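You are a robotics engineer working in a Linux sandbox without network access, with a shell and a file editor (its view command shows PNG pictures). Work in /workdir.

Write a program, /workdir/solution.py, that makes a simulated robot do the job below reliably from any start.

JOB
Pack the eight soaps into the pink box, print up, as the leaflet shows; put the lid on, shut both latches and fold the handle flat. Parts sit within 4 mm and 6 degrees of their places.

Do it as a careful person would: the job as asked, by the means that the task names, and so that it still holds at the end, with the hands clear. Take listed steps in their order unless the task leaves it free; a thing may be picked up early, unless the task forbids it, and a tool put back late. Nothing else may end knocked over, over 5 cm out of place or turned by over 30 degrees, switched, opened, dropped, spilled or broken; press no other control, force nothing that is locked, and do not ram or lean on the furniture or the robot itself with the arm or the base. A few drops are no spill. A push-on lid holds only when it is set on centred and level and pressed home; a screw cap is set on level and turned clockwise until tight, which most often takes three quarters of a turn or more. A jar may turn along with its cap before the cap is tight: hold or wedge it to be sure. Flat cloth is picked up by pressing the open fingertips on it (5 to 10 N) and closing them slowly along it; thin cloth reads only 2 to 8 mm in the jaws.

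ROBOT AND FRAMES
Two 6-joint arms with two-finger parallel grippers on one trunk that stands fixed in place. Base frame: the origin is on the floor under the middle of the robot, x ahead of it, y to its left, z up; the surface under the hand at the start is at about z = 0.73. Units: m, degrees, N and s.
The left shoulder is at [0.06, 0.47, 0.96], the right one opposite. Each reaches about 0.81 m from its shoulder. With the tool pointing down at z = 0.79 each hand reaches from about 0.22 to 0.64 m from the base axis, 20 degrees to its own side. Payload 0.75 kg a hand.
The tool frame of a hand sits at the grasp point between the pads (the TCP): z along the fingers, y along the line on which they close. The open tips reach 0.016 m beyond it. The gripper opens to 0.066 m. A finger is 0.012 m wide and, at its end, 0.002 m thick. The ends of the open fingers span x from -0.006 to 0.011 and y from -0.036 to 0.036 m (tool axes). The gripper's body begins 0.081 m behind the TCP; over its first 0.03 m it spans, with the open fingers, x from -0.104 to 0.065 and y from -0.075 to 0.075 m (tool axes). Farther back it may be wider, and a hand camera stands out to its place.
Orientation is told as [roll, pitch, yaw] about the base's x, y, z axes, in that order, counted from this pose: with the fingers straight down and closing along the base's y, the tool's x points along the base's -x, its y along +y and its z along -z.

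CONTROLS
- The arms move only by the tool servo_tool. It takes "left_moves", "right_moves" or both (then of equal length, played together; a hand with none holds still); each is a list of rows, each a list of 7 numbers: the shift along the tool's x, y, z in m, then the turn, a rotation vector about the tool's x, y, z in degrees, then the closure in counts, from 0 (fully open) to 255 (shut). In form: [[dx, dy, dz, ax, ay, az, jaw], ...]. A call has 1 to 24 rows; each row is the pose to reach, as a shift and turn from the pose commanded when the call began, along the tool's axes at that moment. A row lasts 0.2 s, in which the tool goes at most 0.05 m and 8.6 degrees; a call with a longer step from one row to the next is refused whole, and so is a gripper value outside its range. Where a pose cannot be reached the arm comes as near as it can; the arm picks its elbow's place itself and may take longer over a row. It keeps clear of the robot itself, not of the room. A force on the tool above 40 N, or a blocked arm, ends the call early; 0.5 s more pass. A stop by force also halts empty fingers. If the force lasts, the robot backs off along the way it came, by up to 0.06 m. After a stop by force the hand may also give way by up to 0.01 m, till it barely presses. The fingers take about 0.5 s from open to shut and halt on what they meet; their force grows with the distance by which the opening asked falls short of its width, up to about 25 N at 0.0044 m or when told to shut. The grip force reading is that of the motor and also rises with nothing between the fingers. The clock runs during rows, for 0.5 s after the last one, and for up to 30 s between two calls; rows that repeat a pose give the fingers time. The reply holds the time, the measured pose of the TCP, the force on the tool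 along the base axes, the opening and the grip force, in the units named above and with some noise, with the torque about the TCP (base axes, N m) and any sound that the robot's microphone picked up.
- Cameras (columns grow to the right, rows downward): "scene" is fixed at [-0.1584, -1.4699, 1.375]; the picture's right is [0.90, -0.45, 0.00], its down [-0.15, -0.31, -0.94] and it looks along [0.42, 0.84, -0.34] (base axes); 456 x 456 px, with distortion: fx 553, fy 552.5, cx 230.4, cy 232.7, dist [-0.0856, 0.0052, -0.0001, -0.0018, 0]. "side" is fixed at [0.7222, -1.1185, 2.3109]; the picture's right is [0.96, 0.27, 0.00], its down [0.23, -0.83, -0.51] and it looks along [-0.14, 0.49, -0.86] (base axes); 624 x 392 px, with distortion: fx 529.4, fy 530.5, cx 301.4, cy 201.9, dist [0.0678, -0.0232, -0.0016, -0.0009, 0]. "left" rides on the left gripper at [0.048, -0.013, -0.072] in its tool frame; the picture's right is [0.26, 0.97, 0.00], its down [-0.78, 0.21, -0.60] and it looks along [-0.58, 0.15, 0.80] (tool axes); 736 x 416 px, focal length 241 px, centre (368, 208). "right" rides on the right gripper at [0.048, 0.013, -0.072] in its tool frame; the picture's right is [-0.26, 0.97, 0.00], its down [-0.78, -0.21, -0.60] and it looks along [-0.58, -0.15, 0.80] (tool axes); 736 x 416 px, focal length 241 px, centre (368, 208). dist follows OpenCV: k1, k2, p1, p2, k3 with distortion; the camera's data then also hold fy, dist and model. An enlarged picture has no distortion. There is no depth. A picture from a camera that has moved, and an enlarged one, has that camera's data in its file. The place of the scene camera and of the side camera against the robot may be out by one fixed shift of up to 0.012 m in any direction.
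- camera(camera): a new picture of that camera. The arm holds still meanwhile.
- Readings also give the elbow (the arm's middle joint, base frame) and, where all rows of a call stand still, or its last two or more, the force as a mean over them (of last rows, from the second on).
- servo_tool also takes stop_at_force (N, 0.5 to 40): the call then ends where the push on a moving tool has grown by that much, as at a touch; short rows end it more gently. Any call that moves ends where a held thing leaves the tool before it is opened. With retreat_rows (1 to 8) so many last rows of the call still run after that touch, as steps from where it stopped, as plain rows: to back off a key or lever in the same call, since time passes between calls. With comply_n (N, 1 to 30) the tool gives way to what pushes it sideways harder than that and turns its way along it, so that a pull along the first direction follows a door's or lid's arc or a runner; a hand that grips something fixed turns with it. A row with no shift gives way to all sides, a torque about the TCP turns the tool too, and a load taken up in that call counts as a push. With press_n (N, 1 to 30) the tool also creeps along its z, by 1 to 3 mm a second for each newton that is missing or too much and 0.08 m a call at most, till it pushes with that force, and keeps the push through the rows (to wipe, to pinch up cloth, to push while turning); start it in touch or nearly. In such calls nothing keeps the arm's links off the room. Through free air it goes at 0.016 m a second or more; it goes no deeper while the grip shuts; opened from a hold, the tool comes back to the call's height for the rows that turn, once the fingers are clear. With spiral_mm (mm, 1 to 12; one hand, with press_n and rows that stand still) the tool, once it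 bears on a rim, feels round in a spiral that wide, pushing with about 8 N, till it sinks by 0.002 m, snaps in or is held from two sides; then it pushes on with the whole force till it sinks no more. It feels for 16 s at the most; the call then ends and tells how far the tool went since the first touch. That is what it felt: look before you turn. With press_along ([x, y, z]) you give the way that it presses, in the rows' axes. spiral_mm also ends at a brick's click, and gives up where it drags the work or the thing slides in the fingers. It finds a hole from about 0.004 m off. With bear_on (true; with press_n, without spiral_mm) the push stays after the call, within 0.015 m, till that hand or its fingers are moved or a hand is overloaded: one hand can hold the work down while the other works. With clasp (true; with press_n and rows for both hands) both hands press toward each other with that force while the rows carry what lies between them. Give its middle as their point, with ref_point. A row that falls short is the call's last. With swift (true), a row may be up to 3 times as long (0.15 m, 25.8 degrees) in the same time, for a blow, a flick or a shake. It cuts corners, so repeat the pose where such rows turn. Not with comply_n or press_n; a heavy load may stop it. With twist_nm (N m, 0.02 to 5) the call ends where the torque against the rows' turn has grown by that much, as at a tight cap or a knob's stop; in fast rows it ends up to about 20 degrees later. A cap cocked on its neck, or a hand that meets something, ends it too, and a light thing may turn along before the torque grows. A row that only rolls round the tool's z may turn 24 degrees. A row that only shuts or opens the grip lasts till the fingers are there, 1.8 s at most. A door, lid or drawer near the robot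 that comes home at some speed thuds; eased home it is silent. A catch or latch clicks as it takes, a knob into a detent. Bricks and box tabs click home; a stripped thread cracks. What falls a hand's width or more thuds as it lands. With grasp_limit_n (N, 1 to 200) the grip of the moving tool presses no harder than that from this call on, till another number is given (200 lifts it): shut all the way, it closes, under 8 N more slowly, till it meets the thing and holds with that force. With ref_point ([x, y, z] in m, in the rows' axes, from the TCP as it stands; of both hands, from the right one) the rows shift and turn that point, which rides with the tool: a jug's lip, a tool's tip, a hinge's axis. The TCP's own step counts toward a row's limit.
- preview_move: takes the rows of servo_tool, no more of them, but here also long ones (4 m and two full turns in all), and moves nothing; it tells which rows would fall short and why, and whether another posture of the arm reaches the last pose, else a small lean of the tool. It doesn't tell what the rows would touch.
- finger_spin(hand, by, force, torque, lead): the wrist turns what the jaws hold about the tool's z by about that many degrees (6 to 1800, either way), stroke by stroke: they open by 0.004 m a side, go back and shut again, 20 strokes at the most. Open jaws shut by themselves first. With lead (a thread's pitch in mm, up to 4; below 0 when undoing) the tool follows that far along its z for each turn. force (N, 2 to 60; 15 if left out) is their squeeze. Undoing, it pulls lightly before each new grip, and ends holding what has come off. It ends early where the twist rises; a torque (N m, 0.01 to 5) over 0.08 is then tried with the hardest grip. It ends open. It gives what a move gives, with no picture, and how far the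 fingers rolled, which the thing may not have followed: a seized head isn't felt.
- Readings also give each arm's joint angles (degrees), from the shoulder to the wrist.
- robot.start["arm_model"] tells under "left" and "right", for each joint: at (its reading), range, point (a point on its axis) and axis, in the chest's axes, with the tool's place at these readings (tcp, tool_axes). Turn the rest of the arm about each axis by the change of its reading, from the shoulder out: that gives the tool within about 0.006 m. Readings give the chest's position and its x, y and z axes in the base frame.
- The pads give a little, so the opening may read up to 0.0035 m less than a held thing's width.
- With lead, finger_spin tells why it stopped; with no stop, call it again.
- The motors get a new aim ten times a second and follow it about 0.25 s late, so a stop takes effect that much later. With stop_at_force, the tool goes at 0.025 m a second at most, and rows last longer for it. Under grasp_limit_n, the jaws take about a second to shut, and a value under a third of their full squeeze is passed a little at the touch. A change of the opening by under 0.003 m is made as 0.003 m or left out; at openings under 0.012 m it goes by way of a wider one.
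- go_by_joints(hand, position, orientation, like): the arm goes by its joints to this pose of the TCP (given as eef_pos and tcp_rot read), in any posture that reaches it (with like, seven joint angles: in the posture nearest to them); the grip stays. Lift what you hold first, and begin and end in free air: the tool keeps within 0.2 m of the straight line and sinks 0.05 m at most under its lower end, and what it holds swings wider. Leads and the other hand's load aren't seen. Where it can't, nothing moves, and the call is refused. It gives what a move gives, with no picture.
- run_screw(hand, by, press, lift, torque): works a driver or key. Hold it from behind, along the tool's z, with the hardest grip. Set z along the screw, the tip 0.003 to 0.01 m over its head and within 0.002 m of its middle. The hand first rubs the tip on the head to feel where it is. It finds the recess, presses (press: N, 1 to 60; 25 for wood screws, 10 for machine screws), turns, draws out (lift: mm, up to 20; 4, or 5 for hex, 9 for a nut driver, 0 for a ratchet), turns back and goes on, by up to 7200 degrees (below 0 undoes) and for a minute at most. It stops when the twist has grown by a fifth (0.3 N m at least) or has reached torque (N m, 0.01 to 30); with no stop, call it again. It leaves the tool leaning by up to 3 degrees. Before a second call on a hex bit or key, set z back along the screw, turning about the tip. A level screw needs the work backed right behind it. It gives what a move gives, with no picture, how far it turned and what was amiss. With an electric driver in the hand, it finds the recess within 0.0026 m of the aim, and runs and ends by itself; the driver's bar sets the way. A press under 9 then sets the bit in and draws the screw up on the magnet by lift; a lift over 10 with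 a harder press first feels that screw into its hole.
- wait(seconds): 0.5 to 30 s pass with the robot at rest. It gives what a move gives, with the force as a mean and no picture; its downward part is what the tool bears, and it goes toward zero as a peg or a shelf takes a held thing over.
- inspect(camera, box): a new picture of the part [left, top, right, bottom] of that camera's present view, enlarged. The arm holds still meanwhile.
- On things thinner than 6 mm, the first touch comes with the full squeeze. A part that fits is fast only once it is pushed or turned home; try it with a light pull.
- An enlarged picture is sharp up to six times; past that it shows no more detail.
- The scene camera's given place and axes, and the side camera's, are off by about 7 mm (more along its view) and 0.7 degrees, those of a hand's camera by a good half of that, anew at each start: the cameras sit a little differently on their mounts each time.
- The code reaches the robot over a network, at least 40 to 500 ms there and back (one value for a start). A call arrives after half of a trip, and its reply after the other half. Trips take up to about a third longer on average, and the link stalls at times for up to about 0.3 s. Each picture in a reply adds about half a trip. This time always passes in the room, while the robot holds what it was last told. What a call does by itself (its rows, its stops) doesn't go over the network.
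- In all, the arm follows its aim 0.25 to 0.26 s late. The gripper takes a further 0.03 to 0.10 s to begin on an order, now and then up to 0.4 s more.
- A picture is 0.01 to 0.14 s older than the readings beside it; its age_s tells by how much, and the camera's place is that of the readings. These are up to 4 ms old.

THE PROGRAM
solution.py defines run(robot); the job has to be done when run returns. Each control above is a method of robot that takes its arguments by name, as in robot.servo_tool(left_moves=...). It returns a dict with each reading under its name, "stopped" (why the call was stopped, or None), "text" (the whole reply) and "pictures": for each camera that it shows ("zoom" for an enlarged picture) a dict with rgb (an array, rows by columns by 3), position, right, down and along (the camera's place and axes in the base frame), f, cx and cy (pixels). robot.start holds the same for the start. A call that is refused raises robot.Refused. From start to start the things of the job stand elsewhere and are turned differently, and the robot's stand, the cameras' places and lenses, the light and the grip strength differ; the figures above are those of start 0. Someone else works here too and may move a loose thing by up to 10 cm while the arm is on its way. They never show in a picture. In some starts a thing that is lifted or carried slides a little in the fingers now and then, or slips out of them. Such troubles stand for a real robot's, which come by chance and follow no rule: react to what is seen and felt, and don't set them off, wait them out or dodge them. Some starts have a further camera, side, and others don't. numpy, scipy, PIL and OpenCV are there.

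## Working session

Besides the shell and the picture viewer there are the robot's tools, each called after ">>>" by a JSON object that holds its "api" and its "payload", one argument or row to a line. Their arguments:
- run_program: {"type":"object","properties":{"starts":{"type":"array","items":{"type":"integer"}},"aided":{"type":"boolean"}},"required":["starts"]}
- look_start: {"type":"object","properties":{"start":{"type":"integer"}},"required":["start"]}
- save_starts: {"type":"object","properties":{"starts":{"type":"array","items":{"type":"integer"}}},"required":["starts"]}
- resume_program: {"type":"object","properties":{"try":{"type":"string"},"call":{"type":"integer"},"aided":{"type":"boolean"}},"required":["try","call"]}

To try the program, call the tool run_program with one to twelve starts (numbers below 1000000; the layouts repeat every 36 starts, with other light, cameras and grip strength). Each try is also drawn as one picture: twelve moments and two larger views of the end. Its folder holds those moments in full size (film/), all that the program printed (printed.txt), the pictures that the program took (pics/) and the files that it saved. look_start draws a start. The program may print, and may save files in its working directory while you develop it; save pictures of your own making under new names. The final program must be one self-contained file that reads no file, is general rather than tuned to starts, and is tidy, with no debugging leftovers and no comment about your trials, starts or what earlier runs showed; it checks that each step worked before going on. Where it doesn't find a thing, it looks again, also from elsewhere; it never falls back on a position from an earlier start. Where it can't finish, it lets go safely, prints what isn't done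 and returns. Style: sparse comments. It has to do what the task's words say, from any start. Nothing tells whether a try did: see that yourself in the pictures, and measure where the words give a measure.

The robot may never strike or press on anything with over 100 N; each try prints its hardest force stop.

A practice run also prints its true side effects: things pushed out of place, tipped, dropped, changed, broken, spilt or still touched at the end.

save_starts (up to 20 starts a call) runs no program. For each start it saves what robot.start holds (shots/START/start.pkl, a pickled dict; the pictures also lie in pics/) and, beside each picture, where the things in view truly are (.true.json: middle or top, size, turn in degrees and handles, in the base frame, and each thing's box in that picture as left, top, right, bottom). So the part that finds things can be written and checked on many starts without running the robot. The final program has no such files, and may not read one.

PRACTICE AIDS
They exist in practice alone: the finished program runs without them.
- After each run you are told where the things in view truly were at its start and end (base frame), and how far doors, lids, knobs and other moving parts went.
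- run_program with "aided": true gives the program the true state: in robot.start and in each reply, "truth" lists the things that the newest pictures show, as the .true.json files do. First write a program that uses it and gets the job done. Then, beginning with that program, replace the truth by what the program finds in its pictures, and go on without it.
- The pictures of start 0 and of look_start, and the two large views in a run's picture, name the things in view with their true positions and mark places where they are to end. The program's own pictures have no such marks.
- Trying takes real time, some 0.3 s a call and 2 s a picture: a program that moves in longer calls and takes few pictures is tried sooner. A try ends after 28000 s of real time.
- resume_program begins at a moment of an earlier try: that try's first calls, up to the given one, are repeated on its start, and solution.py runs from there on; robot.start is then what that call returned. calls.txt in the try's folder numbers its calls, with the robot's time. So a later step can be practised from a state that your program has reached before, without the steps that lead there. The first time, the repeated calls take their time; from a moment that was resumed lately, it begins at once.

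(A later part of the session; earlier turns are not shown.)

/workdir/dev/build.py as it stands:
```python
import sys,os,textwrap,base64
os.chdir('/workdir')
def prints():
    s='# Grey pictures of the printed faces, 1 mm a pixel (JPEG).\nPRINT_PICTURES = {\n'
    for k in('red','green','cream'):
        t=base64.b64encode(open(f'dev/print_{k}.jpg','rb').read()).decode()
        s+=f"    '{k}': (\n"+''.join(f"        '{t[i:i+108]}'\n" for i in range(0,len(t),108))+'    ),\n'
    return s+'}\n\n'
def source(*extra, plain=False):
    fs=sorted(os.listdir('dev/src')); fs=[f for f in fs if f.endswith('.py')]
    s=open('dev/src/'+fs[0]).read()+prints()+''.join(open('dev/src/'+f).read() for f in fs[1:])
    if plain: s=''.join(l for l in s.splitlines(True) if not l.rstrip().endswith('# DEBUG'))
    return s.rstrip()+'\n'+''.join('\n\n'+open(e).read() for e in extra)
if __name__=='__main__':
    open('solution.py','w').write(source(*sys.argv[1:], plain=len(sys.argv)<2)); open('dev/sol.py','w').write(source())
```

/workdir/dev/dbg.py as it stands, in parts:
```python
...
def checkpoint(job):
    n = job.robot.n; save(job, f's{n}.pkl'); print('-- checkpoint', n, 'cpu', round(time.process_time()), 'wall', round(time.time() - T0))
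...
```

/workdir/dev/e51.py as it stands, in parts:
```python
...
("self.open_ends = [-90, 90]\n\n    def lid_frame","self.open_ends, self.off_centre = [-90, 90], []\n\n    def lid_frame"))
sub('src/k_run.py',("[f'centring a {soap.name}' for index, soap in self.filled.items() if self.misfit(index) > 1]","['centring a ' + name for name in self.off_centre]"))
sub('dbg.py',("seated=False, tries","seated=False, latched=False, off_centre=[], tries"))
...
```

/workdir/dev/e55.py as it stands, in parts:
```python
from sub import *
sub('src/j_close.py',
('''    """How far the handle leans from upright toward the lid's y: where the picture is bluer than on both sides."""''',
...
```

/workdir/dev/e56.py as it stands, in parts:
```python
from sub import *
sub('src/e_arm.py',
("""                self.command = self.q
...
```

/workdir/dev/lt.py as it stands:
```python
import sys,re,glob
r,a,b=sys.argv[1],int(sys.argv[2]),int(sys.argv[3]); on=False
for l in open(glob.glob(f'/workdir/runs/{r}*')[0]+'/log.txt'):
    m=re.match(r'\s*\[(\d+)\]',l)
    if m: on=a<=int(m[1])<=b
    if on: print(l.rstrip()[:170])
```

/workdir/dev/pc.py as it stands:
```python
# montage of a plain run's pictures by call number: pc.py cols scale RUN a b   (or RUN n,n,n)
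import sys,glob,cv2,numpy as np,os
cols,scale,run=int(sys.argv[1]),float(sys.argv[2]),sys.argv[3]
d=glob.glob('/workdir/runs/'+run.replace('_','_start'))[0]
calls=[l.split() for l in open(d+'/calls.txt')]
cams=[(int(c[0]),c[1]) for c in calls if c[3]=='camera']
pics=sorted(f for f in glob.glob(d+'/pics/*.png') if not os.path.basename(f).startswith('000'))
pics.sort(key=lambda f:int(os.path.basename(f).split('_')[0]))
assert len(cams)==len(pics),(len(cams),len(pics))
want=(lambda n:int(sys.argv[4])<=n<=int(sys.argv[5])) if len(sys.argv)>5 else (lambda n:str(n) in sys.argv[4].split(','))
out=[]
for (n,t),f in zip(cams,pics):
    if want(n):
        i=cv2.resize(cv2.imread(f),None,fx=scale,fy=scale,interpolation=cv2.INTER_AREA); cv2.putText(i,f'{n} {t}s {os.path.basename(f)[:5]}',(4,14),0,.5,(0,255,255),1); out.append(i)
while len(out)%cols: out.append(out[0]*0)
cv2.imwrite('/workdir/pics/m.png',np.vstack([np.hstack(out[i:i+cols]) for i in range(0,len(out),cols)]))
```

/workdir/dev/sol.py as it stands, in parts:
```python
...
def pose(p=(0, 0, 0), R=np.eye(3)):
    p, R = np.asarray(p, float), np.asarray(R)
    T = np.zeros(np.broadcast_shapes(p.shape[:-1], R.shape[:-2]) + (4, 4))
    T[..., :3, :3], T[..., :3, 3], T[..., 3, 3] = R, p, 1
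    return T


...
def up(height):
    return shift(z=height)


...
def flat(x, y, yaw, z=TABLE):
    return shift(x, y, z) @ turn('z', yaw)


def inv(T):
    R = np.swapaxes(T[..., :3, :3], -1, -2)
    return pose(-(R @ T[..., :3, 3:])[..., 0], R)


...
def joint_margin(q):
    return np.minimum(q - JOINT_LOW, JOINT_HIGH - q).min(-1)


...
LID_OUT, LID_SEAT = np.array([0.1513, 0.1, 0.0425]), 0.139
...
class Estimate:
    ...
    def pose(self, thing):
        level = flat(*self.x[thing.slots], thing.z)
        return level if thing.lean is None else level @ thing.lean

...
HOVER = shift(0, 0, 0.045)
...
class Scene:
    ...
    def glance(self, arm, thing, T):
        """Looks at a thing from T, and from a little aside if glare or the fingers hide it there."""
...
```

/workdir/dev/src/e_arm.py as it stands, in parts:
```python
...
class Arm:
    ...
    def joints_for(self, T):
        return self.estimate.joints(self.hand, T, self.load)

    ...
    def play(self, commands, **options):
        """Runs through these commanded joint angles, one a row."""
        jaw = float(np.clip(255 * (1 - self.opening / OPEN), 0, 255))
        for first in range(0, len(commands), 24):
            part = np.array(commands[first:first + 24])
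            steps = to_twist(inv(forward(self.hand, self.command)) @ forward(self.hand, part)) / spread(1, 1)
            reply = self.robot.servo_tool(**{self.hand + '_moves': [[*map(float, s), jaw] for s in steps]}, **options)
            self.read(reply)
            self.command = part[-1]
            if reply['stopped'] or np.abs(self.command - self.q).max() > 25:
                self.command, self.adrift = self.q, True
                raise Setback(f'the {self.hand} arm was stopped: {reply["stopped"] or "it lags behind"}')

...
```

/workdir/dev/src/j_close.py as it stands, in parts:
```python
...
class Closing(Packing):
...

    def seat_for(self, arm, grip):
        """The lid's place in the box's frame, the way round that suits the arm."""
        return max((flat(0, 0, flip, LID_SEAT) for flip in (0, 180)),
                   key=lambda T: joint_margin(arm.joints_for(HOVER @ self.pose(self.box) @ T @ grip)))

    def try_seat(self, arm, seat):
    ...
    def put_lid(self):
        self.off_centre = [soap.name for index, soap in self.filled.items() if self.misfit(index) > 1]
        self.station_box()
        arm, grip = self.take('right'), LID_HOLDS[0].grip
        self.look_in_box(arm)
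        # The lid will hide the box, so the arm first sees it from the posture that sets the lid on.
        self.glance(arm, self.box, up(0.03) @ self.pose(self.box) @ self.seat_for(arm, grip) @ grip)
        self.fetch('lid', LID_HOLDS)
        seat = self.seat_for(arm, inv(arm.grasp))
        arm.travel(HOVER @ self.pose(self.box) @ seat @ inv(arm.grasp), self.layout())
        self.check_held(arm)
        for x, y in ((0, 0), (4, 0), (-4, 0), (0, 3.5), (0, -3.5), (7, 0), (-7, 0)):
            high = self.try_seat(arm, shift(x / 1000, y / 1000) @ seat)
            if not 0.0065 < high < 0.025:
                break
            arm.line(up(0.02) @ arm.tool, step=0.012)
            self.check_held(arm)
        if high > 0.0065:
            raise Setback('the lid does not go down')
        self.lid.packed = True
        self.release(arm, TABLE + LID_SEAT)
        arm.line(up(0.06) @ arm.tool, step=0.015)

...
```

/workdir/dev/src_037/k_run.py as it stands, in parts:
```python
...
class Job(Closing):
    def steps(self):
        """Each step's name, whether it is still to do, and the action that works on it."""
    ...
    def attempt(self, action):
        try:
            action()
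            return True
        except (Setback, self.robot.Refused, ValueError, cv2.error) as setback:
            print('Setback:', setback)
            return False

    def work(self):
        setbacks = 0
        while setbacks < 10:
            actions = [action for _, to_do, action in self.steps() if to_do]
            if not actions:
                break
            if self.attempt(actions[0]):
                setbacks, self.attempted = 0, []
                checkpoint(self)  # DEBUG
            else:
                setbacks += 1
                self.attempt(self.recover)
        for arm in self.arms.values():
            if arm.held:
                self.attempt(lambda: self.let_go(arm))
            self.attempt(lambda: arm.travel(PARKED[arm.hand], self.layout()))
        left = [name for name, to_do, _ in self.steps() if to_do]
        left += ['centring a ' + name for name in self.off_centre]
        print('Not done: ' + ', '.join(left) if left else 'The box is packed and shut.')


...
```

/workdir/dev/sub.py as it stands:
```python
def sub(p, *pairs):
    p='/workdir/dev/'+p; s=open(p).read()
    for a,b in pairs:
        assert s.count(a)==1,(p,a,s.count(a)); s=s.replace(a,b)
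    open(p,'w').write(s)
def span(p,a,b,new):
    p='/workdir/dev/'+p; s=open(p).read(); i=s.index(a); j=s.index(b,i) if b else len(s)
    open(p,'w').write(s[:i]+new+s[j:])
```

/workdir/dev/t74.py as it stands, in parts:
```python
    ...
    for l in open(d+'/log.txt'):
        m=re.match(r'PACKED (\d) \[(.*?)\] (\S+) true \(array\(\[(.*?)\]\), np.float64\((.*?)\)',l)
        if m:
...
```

>>> {"api": "run_program", "payload": {
  "starts": [1008,222,240,246,243,234],
  "aided": true
}}

```text
start 1008: the program ran to its end; ended at 359 s after 204 calls; force stops 0; side effects: none; picture: runs/039_start1008/film.png
truly, at the start (base frame, m): storage box middle [0.607, -0.239, 0.805], turned -43.0 degrees; soap pack middle [0.333, 0.2, 0.747], turned 78.0 degrees; soap pack middle [0.338, 0.059, 0.747], turned -73.0 degrees; soap pack middle [0.643, 0.22, 0.745], turned -110.0 degrees; soap pack middle [0.327, -0.117, 0.752], turned 87.0 degrees; soap pack middle [0.531, 0.224, 0.752], turned -99.0 degrees; soap pack middle [0.461, 0.044, 0.747], turned -79.0 degrees; soap pack middle [0.613, 0.039, 0.747], turned -75.0 degrees; soap pack middle [0.435, 0.21, 0.745], turned -105.0 degrees; soap box lid middle [0.479, -0.554, 0.741], turned -173.0 degrees; pink box left latch middle [0.494, -0.133, 0.841], turned to 168.0 degrees (shut 0.0, open 168.0)
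truly, at the end (base frame, m): storage box middle [0.488, -0.251, 0.805], turned -83.0 degrees; soap pack middle [0.496, -0.321, 0.75], turned 8.0 degrees; soap pack middle [0.48, -0.18, 0.75], turned -172.0 degrees; soap pack middle [0.643, 0.22, 0.745], turned -110.0 degrees; soap pack middle [0.327, -0.117, 0.752], turned 87.0 degrees; soap pack middle [0.531, 0.224, 0.752], turned -99.0 degrees; soap pack middle [0.461, 0.044, 0.747], turned -79.0 degrees; soap pack middle [0.613, 0.039, 0.747], turned -75.0 degrees; soap pack middle [0.435, 0.21, 0.745], turned -105.0 degrees; soap box lid middle [0.479, -0.554, 0.741], turned -173.0 degrees; soap lid carry handle middle [0.478, -0.554, 0.773], turned to 90.0 degrees (shut 0.0, open 90.0); pink box right latch middle [0.508, -0.405, 0.841], turned to 167.9 degrees (shut 0.0, open 168.0)
truly, parts that move: pink box left latch turns from 0 (shut) to 168 (open) degrees: 168 at the start, 167.9 to 168 on the way, 167.9 at the end; soap lid carry handle turns from 0 (shut) to 90 (open) degrees: 90 at the start, 90 to 90 on the way, 90 at the end; pink box right latch turns from 0 (shut) to 168 (open) degrees: 167.9 at the start, 167.9 to 167.9 on the way, 167.9 at the end
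[65]regrip [ 0.    15.     0.015] 0.005901326286105707; [91]regrip [15.    19.5    0.021] -0.000221906160163432; [106]regrip [14.    21.     0.027] 0.002678169173282674; [185]regrip [-14.     21.      0.027] 0.0026761235792409077; [204]The box is packed and shut. wall 331

start 222: the program ran to its end; ended at 295 s after 165 calls; force stops 0; side effects: none; picture: runs/039_start222/film.png
truly, at the start (base frame, m): storage box middle [0.502, -0.217, 0.805], turned 89.0 degrees; soap pack middle [0.28, 0.212, 0.747], turned -93.0 degrees; soap pack middle [0.488, 0.046, 0.747], turned -97.0 degrees; soap pack middle [0.555, 0.32, 0.745], turned -163.0 degrees; soap pack middle [0.31, -0.083, 0.752], turned 83.0 degrees; soap pack middle [0.464, 0.192, 0.752], turned -88.0 degrees; soap pack middle [0.355, 0.06, 0.747], turned -112.0 degrees; soap pack middle [0.597, 0.045, 0.747], turned 112.0 degrees; soap pack middle [0.377, 0.216, 0.745], turned -80.0 degrees; soap box lid middle [0.448, -0.571, 0.741], turned -18.0 degrees; pink box left latch middle [0.499, -0.373, 0.841], turned to 168.0 degrees (shut 0.0, open 168.0)
truly, at the end (base frame, m): storage box middle [0.501, -0.221, 0.805], turned 89.0 degrees; soap pack middle [0.501, -0.289, 0.75], turned -1.0 degrees; soap pack middle [0.488, 0.046, 0.747], turned -97.0 degrees; soap pack middle [0.555, 0.32, 0.745], turned -163.0 degrees; soap pack middle [0.31, -0.083, 0.752], turned 83.0 degrees; soap pack middle [0.464, 0.192, 0.752], turned -88.0 degrees; soap pack middle [0.503, -0.149, 0.75], turned 180.0 degrees; soap pack middle [0.597, 0.045, 0.747], turned 112.0 degrees; soap pack middle [0.377, 0.216, 0.745], turned -80.0 degrees; soap box lid middle [0.448, -0.571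, 0.741], turned -18.0 degrees; soap lid carry handle middle [0.448, -0.571, 0.773], turned to 90.0 degrees (shut 0.0, open 90.0); pink box left latch middle [0.498, -0.377, 0.841], turned to 167.9 degrees (shut 0.0, open 168.0)
truly, parts that move: pink box left latch turns from 0 (shut) to 168 (open) degrees: 168 at the start, 167.9 to 168 on the way, 167.9 at the end; soap lid carry handle turns from 0 (shut) to 90 (open) degrees: 90 at the start, 90 to 90 on the way, 90 at the end; pink box right latch turns from 0 (shut) to 168 (open) degrees: 168 at the start, 168 to 168 on the way, 168 at the end
[58]regrip [ 0.    15.     0.015] 0.004945512311479078; [79]regrip [16.   22.5   0.03] 0.001227052734316253; [141]regrip [-17.     24.      0.033] 0.0008774085452486757; [165]The box is packed and shut. wall 270

start 240: the program ran to its end; ended at 348 s after 205 calls; force stops 0; side effects: none; picture: runs/039_start240/film.png
truly, at the start (base frame, m): storage box middle [0.527, -0.218, 0.805], turned 96.0 degrees; soap pack middle [0.334, 0.265, 0.747], turned -77.0 degrees; soap pack middle [0.465, 0.058, 0.747], turned -91.0 degrees; soap pack middle [0.563, 0.251, 0.745], turned -82.0 degrees; soap pack middle [0.318, -0.149, 0.752], turned 11.0 degrees; soap pack middle [0.446, 0.233, 0.752], turned -110.0 degrees; soap pack middle [0.385, 0.042, 0.747], turned -86.0 degrees; soap pack middle [0.566, 0.04, 0.747], turned -84.0 degrees; soap pack middle [0.295, 0.036, 0.745], turned 101.0 degrees; soap box lid middle [0.44, -0.6, 0.741], turned -151.0 degrees; pink box left latch middle [0.544, -0.373, 0.841], turned to 168.0 degrees (shut 0.0, open 168.0)
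truly, at the end (base frame, m): storage box middle [0.489, -0.222, 0.805], turned 89.0 degrees; soap pack middle [0.334, 0.265, 0.747], turned -77.0 degrees; soap pack middle [0.489, -0.292, 0.75], turned -180.0 degrees; soap pack middle [0.563, 0.251, 0.745], turned -82.0 degrees; soap pack middle [0.318, -0.149, 0.752], turned 11.0 degrees; soap pack middle [0.446, 0.233, 0.752], turned -110.0 degrees; soap pack middle [0.492, -0.152, 0.75], turned 178.0 degrees; soap pack middle [0.566, 0.04, 0.747], turned -84.0 degrees; soap pack middle [0.295, 0.036, 0.745], turned 101.0 degrees; soap box lid middle [0.44, -0.6, 0.741], turned -151.0 degrees; soap lid carry handle middle [0.44, -0.6, 0.773], turned to 90.0 degrees (shut 0.0, open 90.0); pink box left latch middle [0.487, -0.378, 0.841], turned to 167.9 degrees (shut 0.0, open 168.0)
truly, parts that move: pink box left latch turns from 0 (shut) to 168 (open) degrees: 168 at the start, 167.9 to 168 on the way, 167.9 at the end; soap lid carry handle turns from 0 (shut) to 90 (open) degrees: 90 at the start, 90 to 90 on the way, 90 at the end; pink box right latch turns from 0 (shut) to 168 (open) degrees: 168 at the start, 167.9 to 168 on the way, 167.9 at the end
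[76]regrip [ 0.    15.     0.015] 0.007134079056527715; [93]regrip [16.    21.     0.027] -7.821101665901609e-05; [130][130] ! stopped in row 9 (left hand): held thing left tool; commanded pose is now measured one; [130]left arm was stopped: stopped in row 9 (left hand): held thing left tool; commanded pose is now measured one; [152][152] ! heard: thud; [152][152] ! stopped in row 24 (left hand): held thing left tool; commanded pose is now measured one; [152]left arm was stopped: stopped in row 24 (left hand): held thing left tool; commanded pose is now measured one; [153][153] ! stopped in row 1 (left hand): held thing left tool; commanded pose is now measured one; [153]left arm was stopped: stopped in row 1 (left hand): held thing left tool; commanded pose is now measured one; [184]regrip [-14.     19.5     0.024] 0.0009846012646968494; [205]The box is packed and shut. wall 324

start 246: the program ran to its end; ended at 315 s after 206 calls; force stops 0; side effects: none; picture: runs/039_start246/film.png
truly, at the start (base frame, m): storage box middle [0.426, -0.258, 0.805], turned -87.0 degrees; soap pack middle [0.295, 0.207, 0.747], turned -104.0 degrees; soap pack middle [0.487, 0.003, 0.747], turned -91.0 degrees; soap pack middle [0.56, 0.28, 0.745], turned 100.0 degrees; soap pack middle [0.278, 0.018, 0.752], turned -86.0 degrees; soap pack middle [0.466, 0.182, 0.752], turned 91.0 degrees; soap pack middle [0.363, -0.007, 0.747], turned -84.0 degrees; soap pack middle [0.595, -0.055, 0.747], turned -106.0 degrees; soap pack middle [0.384, 0.158, 0.745], turned -91.0 degrees; soap box lid middle [0.425, -0.579, 0.741], turned 8.0 degrees; pink box left latch middle [0.419, -0.103, 0.841], turned to 168.0 degrees (shut 0.0, open 168.0); pink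 box right latch middle [0.433, -0.414, 0.841], turned to 168.0 degrees (shut 0.0, open 168.0)
truly, at the end (base frame, m): storage box middle [0.425, -0.257, 0.805], turned -88.0 degrees; soap pack middle [0.422, -0.188, 0.75], turned 1.0 degrees; soap pack middle [0.487, 0.003, 0.747], turned -91.0 degrees; soap pack middle [0.56, 0.28, 0.745], turned 100.0 degrees; soap pack middle [0.278, 0.018, 0.752], turned -86.0 degrees; soap pack middle [0.466, 0.182, 0.752], turned 91.0 degrees; soap pack middle [0.429, -0.328, 0.75], turned -178.0 degrees; soap pack middle [0.595, -0.055, 0.747], turned -106.0 degrees; soap pack middle [0.384, 0.158, 0.745], turned -91.0 degrees; soap box lid middle [0.425, -0.579, 0.741], turned 8.0 degrees; pink box right latch middle [0.432, -0.412, 0.841], turned to 167.9 degrees (shut 0.0, open 168.0); soap lid carry handle middle [0.425, -0.579, 0.773], turned to 90.0 degrees (shut 0.0, open 90.0)
truly, parts that move: pink box left latch turns from 0 (shut) to 168 (open) degrees: 168 at the start, 168 to 168 on the way, 168 at the end; pink box right latch turns from 0 (shut) to 168 (open) degrees: 168 at the start, 167.9 to 168 on the way, 167.9 at the end; soap lid carry handle turns from 0 (shut) to 90 (open) degrees: 90 at the start, 90 to 90 on the way, 90 at the end
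[80]regrip [ 0.    15.     0.018] 0.0055604146822801626; [100]regrip [-15.     21.      0.033] 0.0013809093959067653; [169]regrip [15.    16.5    0.015] -0.0014384675488444687; [206]The box is packed and shut. wall 315

start 243: the program ran to its end; ended at 352 s after 216 calls; force stops 0; side effects: none; picture: runs/039_start243/film.png
truly, at the start (base frame, m): storage box middle [0.391, -0.15, 0.805], turned -83.0 degrees; soap pack middle [0.291, 0.281, 0.747], turned -89.0 degrees; soap pack middle [0.478, 0.119, 0.747], turned -89.0 degrees; soap pack middle [0.583, 0.252, 0.745], turned -79.0 degrees; soap pack middle [0.291, 0.112, 0.752], turned -92.0 degrees; soap pack middle [0.479, 0.286, 0.752], turned -85.0 degrees; soap pack middle [0.586, 0.057, 0.747], turned -72.0 degrees; soap pack middle [0.596, -0.166, 0.747], turned 115.0 degrees; soap pack middle [0.381, 0.29, 0.745], turned -82.0 degrees; soap box lid middle [0.58, -0.54, 0.741], turned 91.0 degrees; pink box left latch middle [0.373, 0.005, 0.841], turned to 168.0 degrees (shut 0.0, open 168.0); pink box right latch middle [0.409, -0.305, 0.841], turned to 168.0 degrees (shut 0.0, open 168.0)
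truly, at the end (base frame, m): storage box middle [0.401, -0.248, 0.805], turned 90.0 degrees; soap pack middle [0.291, 0.281, 0.747], turned -89.0 degrees; soap pack middle [0.401, -0.317, 0.75], turned -1.0 degrees; soap pack middle [0.583, 0.252, 0.745], turned -79.0 degrees; soap pack middle [0.291, 0.112, 0.752], turned -92.0 degrees; soap pack middle [0.479, 0.286, 0.752], turned -85.0 degrees; soap pack middle [0.586, 0.057, 0.747], turned -72.0 degrees; soap pack middle [0.402, -0.177, 0.75], turned 179.0 degrees; soap pack middle [0.381, 0.29, 0.745], turned -82.0 degrees; soap box lid middle [0.576, -0.541, 0.741], turned 151.0 degrees; pink box left latch middle [0.401, -0.404, 0.841], turned to 167.9 degrees (shut 0.0, open 168.0); soap lid carry handle middle [0.575, -0.542, 0.773], turned to 92.0 degrees (shut 0.0, open 90.0)
truly, parts that move: pink box left latch turns from 0 (shut) to 168 (open) degrees: 168 at the start, 167.9 to 168 on the way, 167.9 at the end; pink box right latch turns from 0 (shut) to 168 (open) degrees: 168 at the start, 167.9 to 168 on the way, 167.9 at the end; soap lid carry handle turns from 0 (shut) to 90 (open) degrees: 90 at the start, 90 to 92 on the way, 92 at the end
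[106]regrip [ 0.    15.     0.018] 0.006106940162360935; [124]regrip [15.    22.5    0.033] 0.002063441865872817; [194]regrip [-15.     19.5     0.021] -0.0004642679754419954; [216]The box is packed and shut. wall 335

start 234: the program ran to its end; ended at 322 s after 190 calls; force stops 0; side effects: none; picture: runs/039_start234/film.png
truly, at the start (base frame, m): storage box middle [0.309, -0.2, 0.805], turned 93.0 degrees; soap pack middle [0.25, 0.228, 0.747], turned -81.0 degrees; soap pack middle [0.502, -0.112, 0.747], turned 161.0 degrees; soap pack middle [0.508, 0.188, 0.745], turned -95.0 degrees; soap pack middle [0.233, 0.07, 0.752], turned -90.0 degrees; soap pack middle [0.42, 0.234, 0.752], turned -95.0 degrees; soap pack middle [0.372, 0.057, 0.747], turned -112.0 degrees; soap pack middle [0.507, 0.075, 0.747], turned -1.0 degrees; soap pack middle [0.336, 0.2, 0.745], turned -90.0 degrees; soap box lid middle [0.426, -0.55, 0.741], turned 159.0 degrees; pink box right latch middle [0.3, -0.045, 0.841], turned to 168.0 degrees (shut 0.0, open 168.0); pink box left latch middle [0.317, -0.356, 0.841], turned to 168.0 degrees (shut 0.0, open 168.0); leaflet middle [0.72, 0.148, 0.863], turned -85.0 degrees
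truly, at the end (base frame, m): storage box middle [0.441, -0.233, 0.805], turned 97.0 degrees; soap pack middle [0.25, 0.228, 0.747], turned -81.0 degrees; soap pack middle [0.434, -0.165, 0.75], turned -176.0 degrees; soap pack middle [0.508, 0.188, 0.745], turned -95.0 degrees; soap pack middle [0.233, 0.07, 0.752], turned -90.0 degrees; soap pack middle [0.42, 0.234, 0.752], turned -95.0 degrees; soap pack middle [0.451, -0.306, 0.75], turned -174.0 degrees; soap pack middle [0.507, 0.075, 0.747], turned -1.0 degrees; soap pack middle [0.336, 0.2, 0.745], turned -90.0 degrees; soap box lid middle [0.426, -0.55, 0.741], turned 159.0 degrees; soap lid carry handle middle [0.425, -0.55, 0.773], turned to 90.0 degrees (shut 0.0, open 90.0); pink box left latch middle [0.46, -0.388, 0.841], turned to 167.9 degrees (shut 0.0, open 168.0)
truly, parts that move: pink box right latch turns from 0 (shut) to 168 (open) degrees: 168 at the start, 167.9 to 168 on the way, 167.9 at the end; pink box left latch turns from 0 (shut) to 168 (open) degrees: 168 at the start, 167.9 to 168 on the way, 167.9 at the end; soap lid carry handle turns from 0 (shut) to 90 (open) degrees: 90 at the start, 90 to 90 on the way, 90 at the end
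[88]regrip [ 0.    15.     0.018] 0.006149875009253153; [105]regrip [15.    21.     0.027] 0.0011192505313909196; [174]regrip [-15.     22.5     0.033] 0.002789010966921829; [190]The box is packed and shut. wall 296
```

```bash
cd /workdir/runs; for d in 039_*; do echo $d; grep -E "FORCED|PACKED|regrip|settled" $d/log.txt | cut -c1-120 | tail -n +3| sed 's/np.float64//;s/array//' | tr '\n' ';'; echo; done; cd ../dev; python lt.py 039_start240 125 160 | cut -c1-200
```

```text
039_start1008
regrip [ 0.    15.     0.015] 0.005901326286105707;FORCED [-0.0783  0.0016];settled [-1.1 -0.1  3. ] [-3.8 -2.4 -0.6];PACKED 0 [1.7 8.5] 0.7 true (([ 0.7,  8.5, -0.5]), (1.0));regrip [15.    19.5    0.021] -0.000221906160163432;settled [0. 1. 5.] [ 0.7  0.5 -4.4];PACKED 0 [1.3 2.8] -1.2 true (([ 1. ,  2.4, -0.5]), (-1.0));regrip [14.    21.     0.027] 0.002678169173282674;settled [0.5 0.8 2.2] [-1.9 -1.  -0.6];PACKED 0 [1.5 0.2] 0.3 true (([ 0.7,  0.4, -0.5]), (1.0));FORCED [ 0.0755 -0.0008];settled [-0.1  1.8  2.9] [-0.1 -1.6  2.3];settled [-2.5 -3.   1.9] [-3.2 -2.1  0.5];settled [1.3 0.8 1.4] [0.3 0.3 2.2];PACKED 1 [-0.2 -3.8] -2.0 true (([ 0.9, -3.7, -0.5]), (-2.0));regrip [-14.     21.      0.027] 0.0026761235792409077;settled [-0.4  0.1  2.7] [-1.9 -1.4 -0.6];PACKED 1 [-0.7  0.4] 0.5 true (([-0.6,  0.5, -0.5]), (1.0));
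039_start222
regrip [ 0.    15.     0.015] 0.004945512311479078;FORCED [-0.076   0.0015];settled [0.1 0.7 0.8] [2.5 1.5 1.1];PACKED 0 [1.1 7.3] -0.6 true (([ 1.6,  7. , -0.5]), (-1.0));regrip [16.   22.5   0.03] 0.001227052734316253;settled [ 0.2 -0.1  4.3] [ 4.4  4.1 -3.6];PACKED 0 [0.5 1.2] 1.2 true (([ 0.7,  1. , -0.5]), (1.0));FORCED [ 0.0786 -0.001 ];settled [ 0.6 -0.6  1.3] [-3.  -0.1 -1.4];PACKED 1 [-0.9 -8.9] 0.4 true (([-1.6, -8. , -0.5]), (0.0));regrip [-17.     24.      0.033] 0.0008774085452486757;settled [ 0.5 -0.5  0.2] [-1.2 -1.1  1.2];PACKED 1 [0.9 1.4] 0.5 true (([ 1.2,  3. , -0.5]), (0.0));
039_start234
regrip [ 0.    15.     0.018] 0.006149875009253153;FORCED [-0.0757  0.0004];settled [0.5 0.9 3.4] [-0.4 -1.4 -1.5];PACKED 0 [2.1 5.8] -2.1 true (([ 2.7,  5.4, -0.5]), (-3.0));regrip [15.    21.     0.027] 0.0011192505313909196;settled [ 0.9 -0.2  4.2] [-2.1 -1.7 -1.2];PACKED 0 [ 1.6 -0.7] -2.8 true (([ 1.3, -2.7, -0.5]), (-3.0));FORCED [ 0.076  -0.0011];settled [0.5 2.4 2.2] [-0.4 -0.4  0.2];settled [0.2 1.  0.7] [1.9 2.1 1.5];PACKED 1 [-0.9 -4.5] -1.0 true (([-0.3, -5.5, -0.5]), (-1.0));regrip [-15.     22.5     0.033] 0.002789010966921829;settled [0.4 0.7 2.7] [-2.4 -1.  -1.1];PACKED 1 [ 0.5 -1.6] -0.9 true (([ 1. , -2.7, -0.5]), (-1.0));
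039_start240
regrip [ 0.    15.     0.015] 0.007134079056527715;FORCED [-0.0779 -0.0005];settled [0.2 0.5 5.1] [ 2.1  1.4 -4.6];PACKED 0 [-1.2  8.5] -0.4 true (([-2.4,  8. , -0.5]), (0.0));regrip [16.    21.     0.027] -7.821101665901609e-05;settled [ 0.5 -0.2  4.8] [-0.1 -0.3 -4.1];PACKED 0 [ 2.3 -1. ] -0.8 true (([ 1.8, -2. , -0.5]), (-1.0));FORCED [ 0.0751 -0.002 ];settled [-0.1  0.7  4.2] [0.7 0.5 0.1];PACKED 1 [-1.6 -5.8] -1.5 true (([-1.6, -7. , -0.5]), (-1.0));regrip [-14.     19.5     0.024] 0.0009846012646968494;settled [0.1 0.5 1.6] [-3.4 -1.7 -0.3];PACKED 1 [1.  0.7] 0.9 true (([ 1.2,  1. , -0.5]), (1.0));
039_start243
regrip [ 0.    15.     0.018] 0.006106940162360935;FORCED [-0.0759 -0.0009];settled [-0.2  0.4  1.5] [-2.1 -2.2 -1.5];PACKED 0 [-0.7  4.8] -0.9 true (([-0. ,  4. , -0.5]), (-1.0));regrip [15.    22.5    0.033] 0.002063441865872817;settled [0.1 0.9 4.2] [-1.7 -1.2 -0.8];PACKED 0 [-0.2  0.7] -0.1 true (([ 1. ,  0. , -0.5]), (-1.0));FORCED [0.0777 0.0009];settled [0.2 0.2 4. ] [ 0.4 -0.3 -0.4];PACKED 1 [ 0.5 -8.5] -0.0 true (([ 0. , -8. , -0.5]), (0.0));regrip [-15.     19.5     0.021] -0.0004642679754419954;settled [0.4 0.1 3.3] [-2.3 -1.8 -0.8];PACKED 1 [-0.2  0.9] -0.3 true (([-0. ,  2. , -0.5]), (-1.0));
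039_start246
regrip [ 0.    15.     0.018] 0.0055604146822801626;FORCED [-0.0773  0.0019];settled [-0.5  0.4  0.8] [ 1.7 -0.1  2. ];PACKED 0 [2.6 5.2] 1.9 true (([ 3. ,  5.9, -0.5]), (1.0));regrip [-15.     21.      0.033] 0.0013809093959067653;settled [0.  0.4 0.4] [-1.5 -1.3 -0.5];PACKED 0 [-0.1  0.2] -0.0 true (([-0.3,  0.1, -0.5]), (-1.0));FORCED [0.0785 0.0001];settled [-0.8  0.   1.7] [0.1 0.  0.3];PACKED 1 [  1.1 -10.7] 0.9 true (([  0.8, -10.2,  -0.5]), (0.0));regrip [15.    16.5    0.015] -0.0014384675488444687;settled [-1.7 -0.3  5.4] [ 1.2  0.6 -2.9];settled [1.1 1.6 3.4] [-2.1 -2.9 -1.4];settled [ 0.7 -1.   2. ] [-2.4 -1.6 -0.8];PACKED 1 [0.2 2.2] -0.9 true (([ 0.6,  1.9, -0.5]), (-1.0));
   [129] l sees   tip in red [ -2.7  -0.  -17.9] [ -0.5 -14.3  -0.3]
   [130] ! stopped in row 9 (left hand): the held thing left the tool; the commanded pose is now the measured one
Setback: the left arm was stopped: stopped in row 9 (left hand): the held thing left the tool; the commanded pose is now the measured one
   [134] l sees r0.93 c0.84 r0.96
move red carry left [0.427 0.032] [0.41 0.02] -90.0
   [137] l sees r0.97 r0.95 g0.64 c0.92
station False False
   [139] l sees r0.95
gap 0.0576 0.0
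   [149] l sees   tip in red [  0.9  -0.1 -15.8] [ -0.7 -14.4  -0.1]
   [151] l sees r0.97  tip in red [  1.   -0.  -15.9] [ -0.6 -14.4  -0.1]
station False False
   [152] ! heard: thud
   [152] ! stopped in row 24 (left hand): the held thing left the tool; the commanded pose is now the measured one
Setback: the left arm was stopped: stopped in row 24 (left hand): the held thing left the tool; the commanded pose is now the measured one
   [153] ! stopped in row 1 (left hand): the held thing left the tool; the commanded pose is now the measured one
Setback: the left arm was stopped: stopped in row 1 (left hand): the held thing left the tool; the commanded pose is now the measured one
-- checkpoint 154 cpu 30 wall 245
   [157] l sees g0.67 c0.97 r0.95
   [160] r sees b0.92 r0.89 r0.92
```

```bash
cd /workdir/dev; grep -n camera ../runs/038_start1038/calls.txt | awk '{split($1,a,":"); if (a[2]>480) printf "%s ", a[2]}'; python pc.py 6 0.4 038_1038 500 660
```

```text
483 486 487 489 490 495 496 499 502 504 507 509 511 512 514 516 523 526 527 531 532 534 535 537 538 544 545 552 553 555 556 562 563 566 567 569 570 578 579 583 584 586 587 592 593 600 601 603 604 610 611 614 615 617 618 621 622 625 626 628 629 632 641 642 644 646 648 650 651 652 660 662 664 665 667 669 676 677 680 681 684 685 690 691 695 697 699 700 702 703 707 729 730 733 734 736 737 741 742 768 769 772 774 777 779 780 784 785 802 805 814 824 831 841 
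```

View /workdir/pics/m.png

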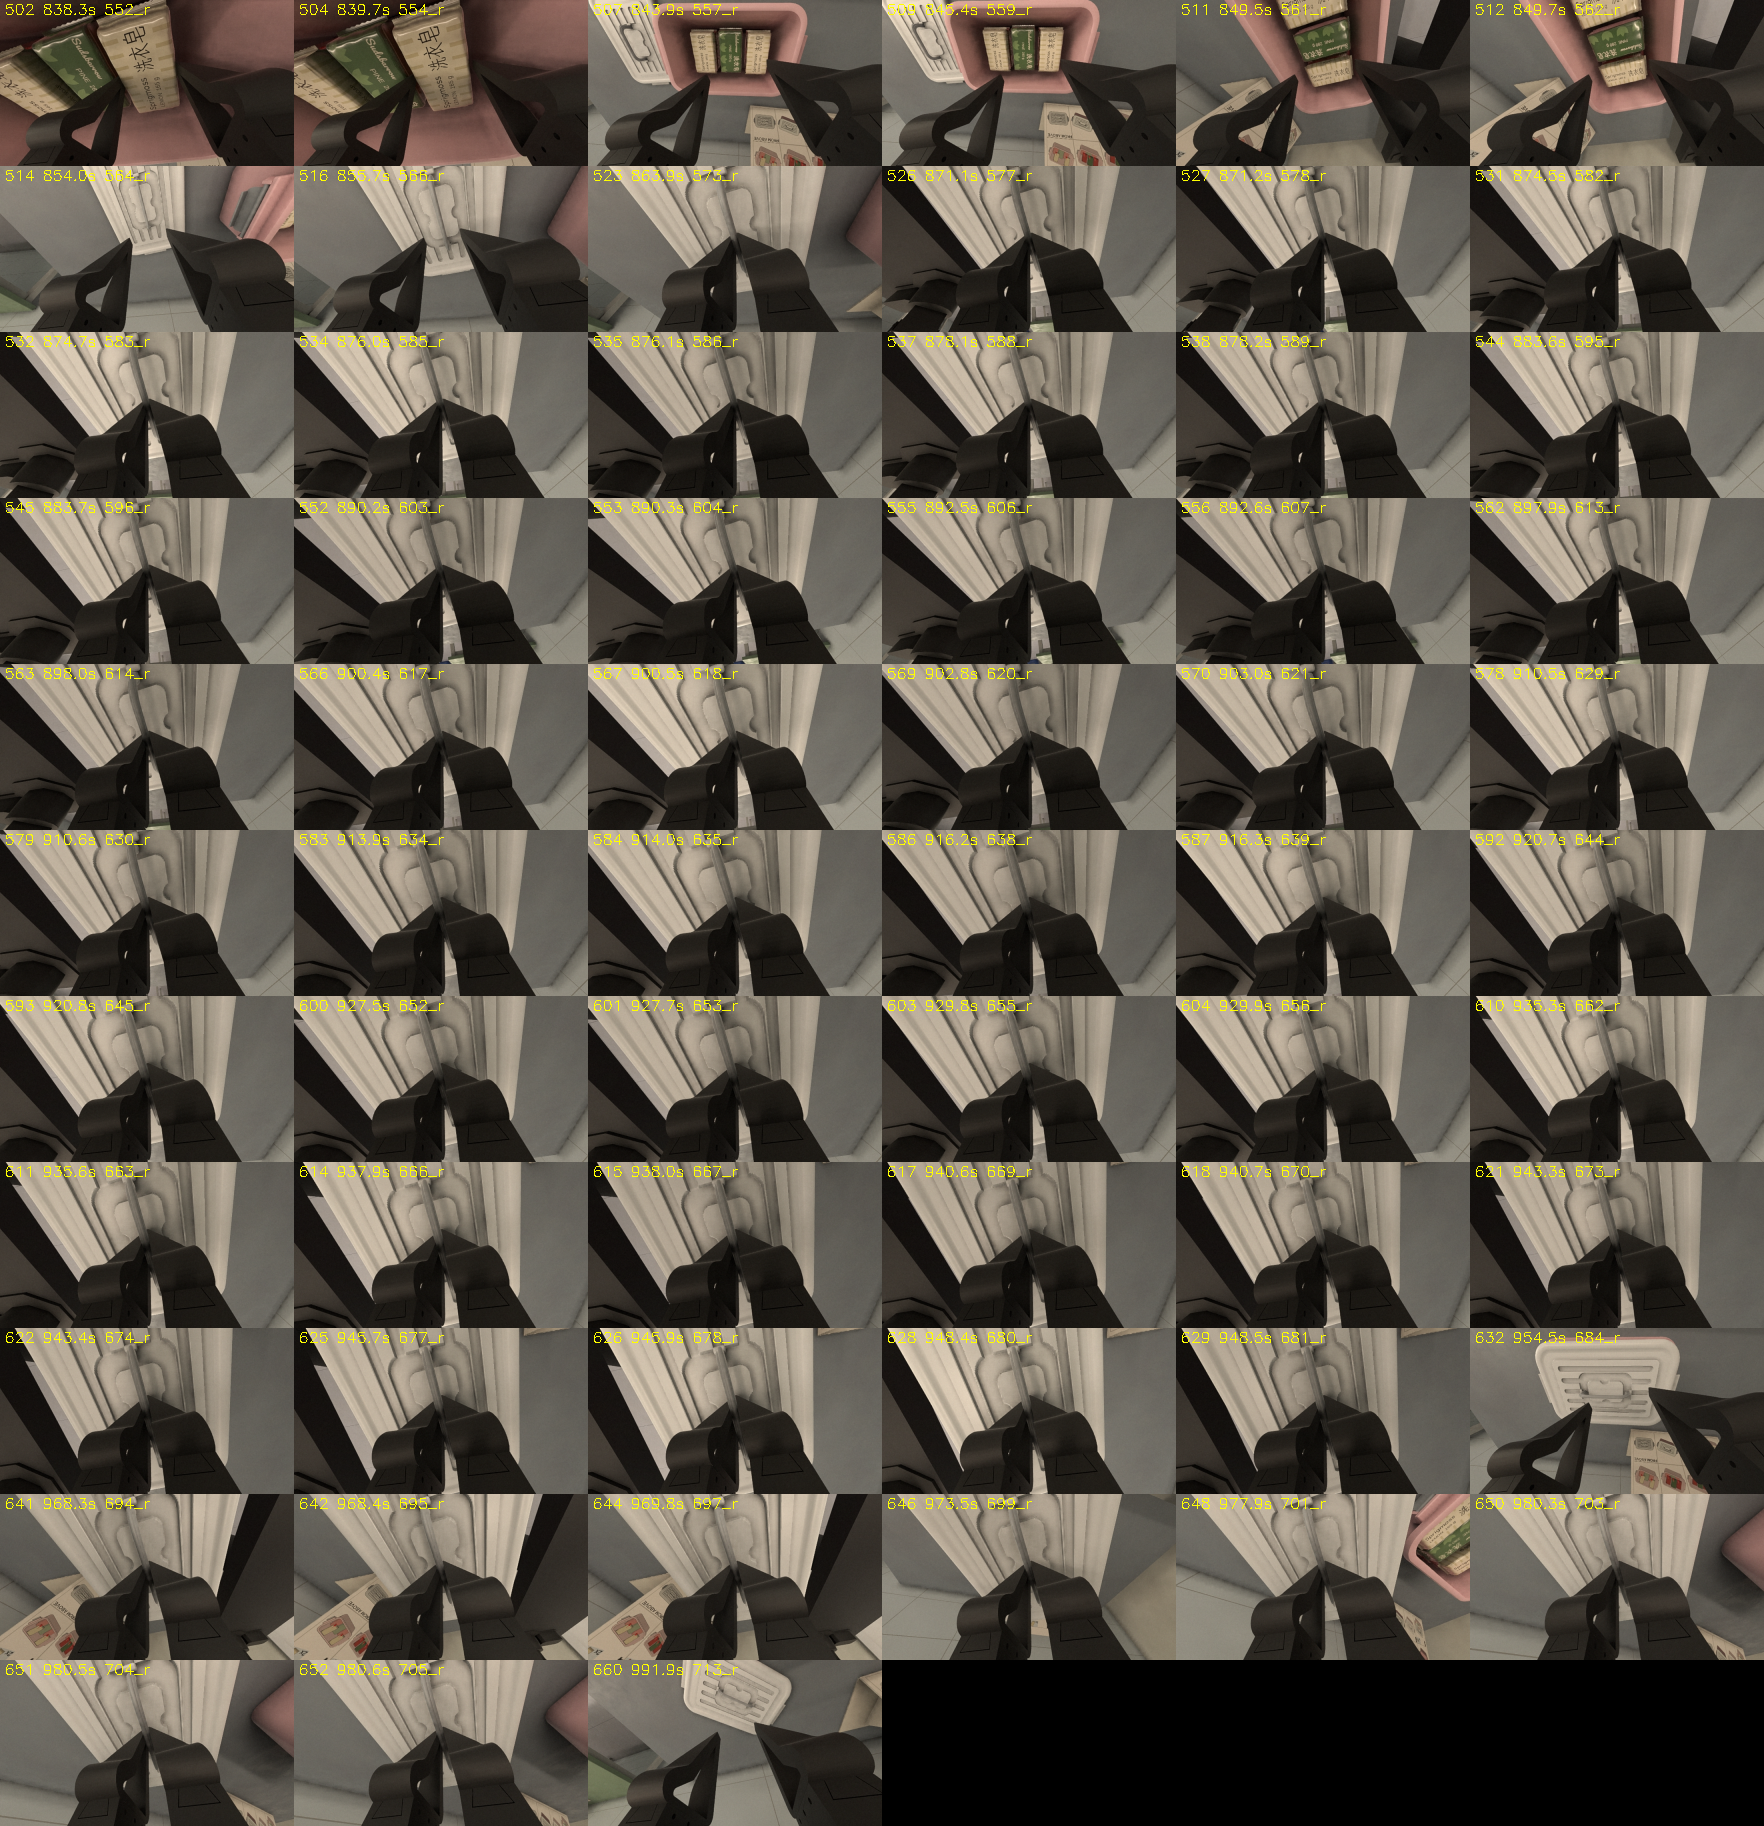

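```bash
cd /workdir/dev; cat > /tmp/e3.py <<'E'
import sys; sys.path.insert(0,'/workdir/dev')
from sub import *
sub('src/j_close.py',('''    def seat_for(self, arm, grip):
        """The lid's place in the box's frame, the way round that suits the arm."""
        return max((flat(0, 0, flip, LID_SEAT) for flip in (0, 180)),
                   key=lambda T: joint_margin(arm.joints_for(HOVER @ self.pose(self.box) @ T @ grip)))
''','''    def seat_for(self, arm, grip, like):
        """The lid's place in the box's frame, the way round that is in reach and turns the tool like this pose."""
        def merit(seat):
            T = HOVER @ self.pose(self.box) @ seat @ grip
            return min(joint_margin(arm.joints_for(T)), 5) + T[:3, 1] @ like[:3, 1]

        return max((flat(0, 0, flip, LID_SEAT) for flip in (0, 180)), key=merit)
'''),('''        self.glance(arm, self.box, up(0.03) @ self.pose(self.box) @ self.seat_for(arm, grip) @ grip)
''','''        above = up(0.03) @ self.pose(self.box) @ self.seat_for(arm, grip, arm.tool) @ grip
        self.glance(arm, self.box, above)
'''),("seat = self.seat_for(arm, inv(arm.grasp))","seat = self.seat_for(arm, inv(arm.grasp), above)"))
sub('src/e_arm.py',("""f'the {self.hand} arm was stopped: {reply["stopped"] or "it lags behind"}'""","""reply['stopped'] or f'the {self.hand} arm does not follow'"""))
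span('src/k_run.py',"        setbacks = 0\n","        for arm in self.arms.values():\n            if arm.held:\n                self.attempt(lambda",'''        setbacks = {}
        while max(setbacks.values(), default=0) < 10:
            name, action = next(((name, action) for name, to_do, action in self.steps() if to_do), (None, None))
            if not action:
                break
            if self.attempt(action):
                setbacks[name], self.attempted = 0, []
                checkpoint(self)  # DEBUG
            else:
                setbacks[name] = setbacks.get(name, 0) + 1
                self.attempt(self.recover)
''')
E
cat sub.py; python /tmp/e3.py; sed -n 20,45p src/k_run.py; cd ..; python dev/build.py dev/dbg.py dev/r1.py
```

```text
def sub(p, *pairs):
    p='/workdir/dev/'+p; s=open(p).read()
    for a,b in pairs:
        assert s.count(a)==1,(p,a,s.count(a)); s=s.replace(a,b)
    open(p,'w').write(s)
def span(p,a,b,new):
    p='/workdir/dev/'+p; s=open(p).read(); i=s.index(a); j=s.index(b,i) if b else len(s)
    open(p,'w').write(s[:i]+new+s[j:])
            return False

    def work(self):
        setbacks = {}
        while max(setbacks.values(), default=0) < 10:
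            name, action = next(((name, action) for name, to_do, action in self.steps() if to_do), (None, None))
            if not action:
                break
            if self.attempt(action):
                setbacks[name], self.attempted = 0, []
                checkpoint(self)  # DEBUG
            else:
                setbacks[name] = setbacks.get(name, 0) + 1
                self.attempt(self.recover)
        for arm in self.arms.values():
            if arm.held:
                self.attempt(lambda: self.let_go(arm))
            self.attempt(lambda: arm.travel(PARKED[arm.hand], self.layout()))
        left = [name for name, to_do, _ in self.steps() if to_do]
        left += ['centring a ' + name for name in self.off_centre]
        print('Not done: ' + ', '.join(left) if left else 'The box is packed and shut.')


def run(robot):
    Job(robot).work()
```

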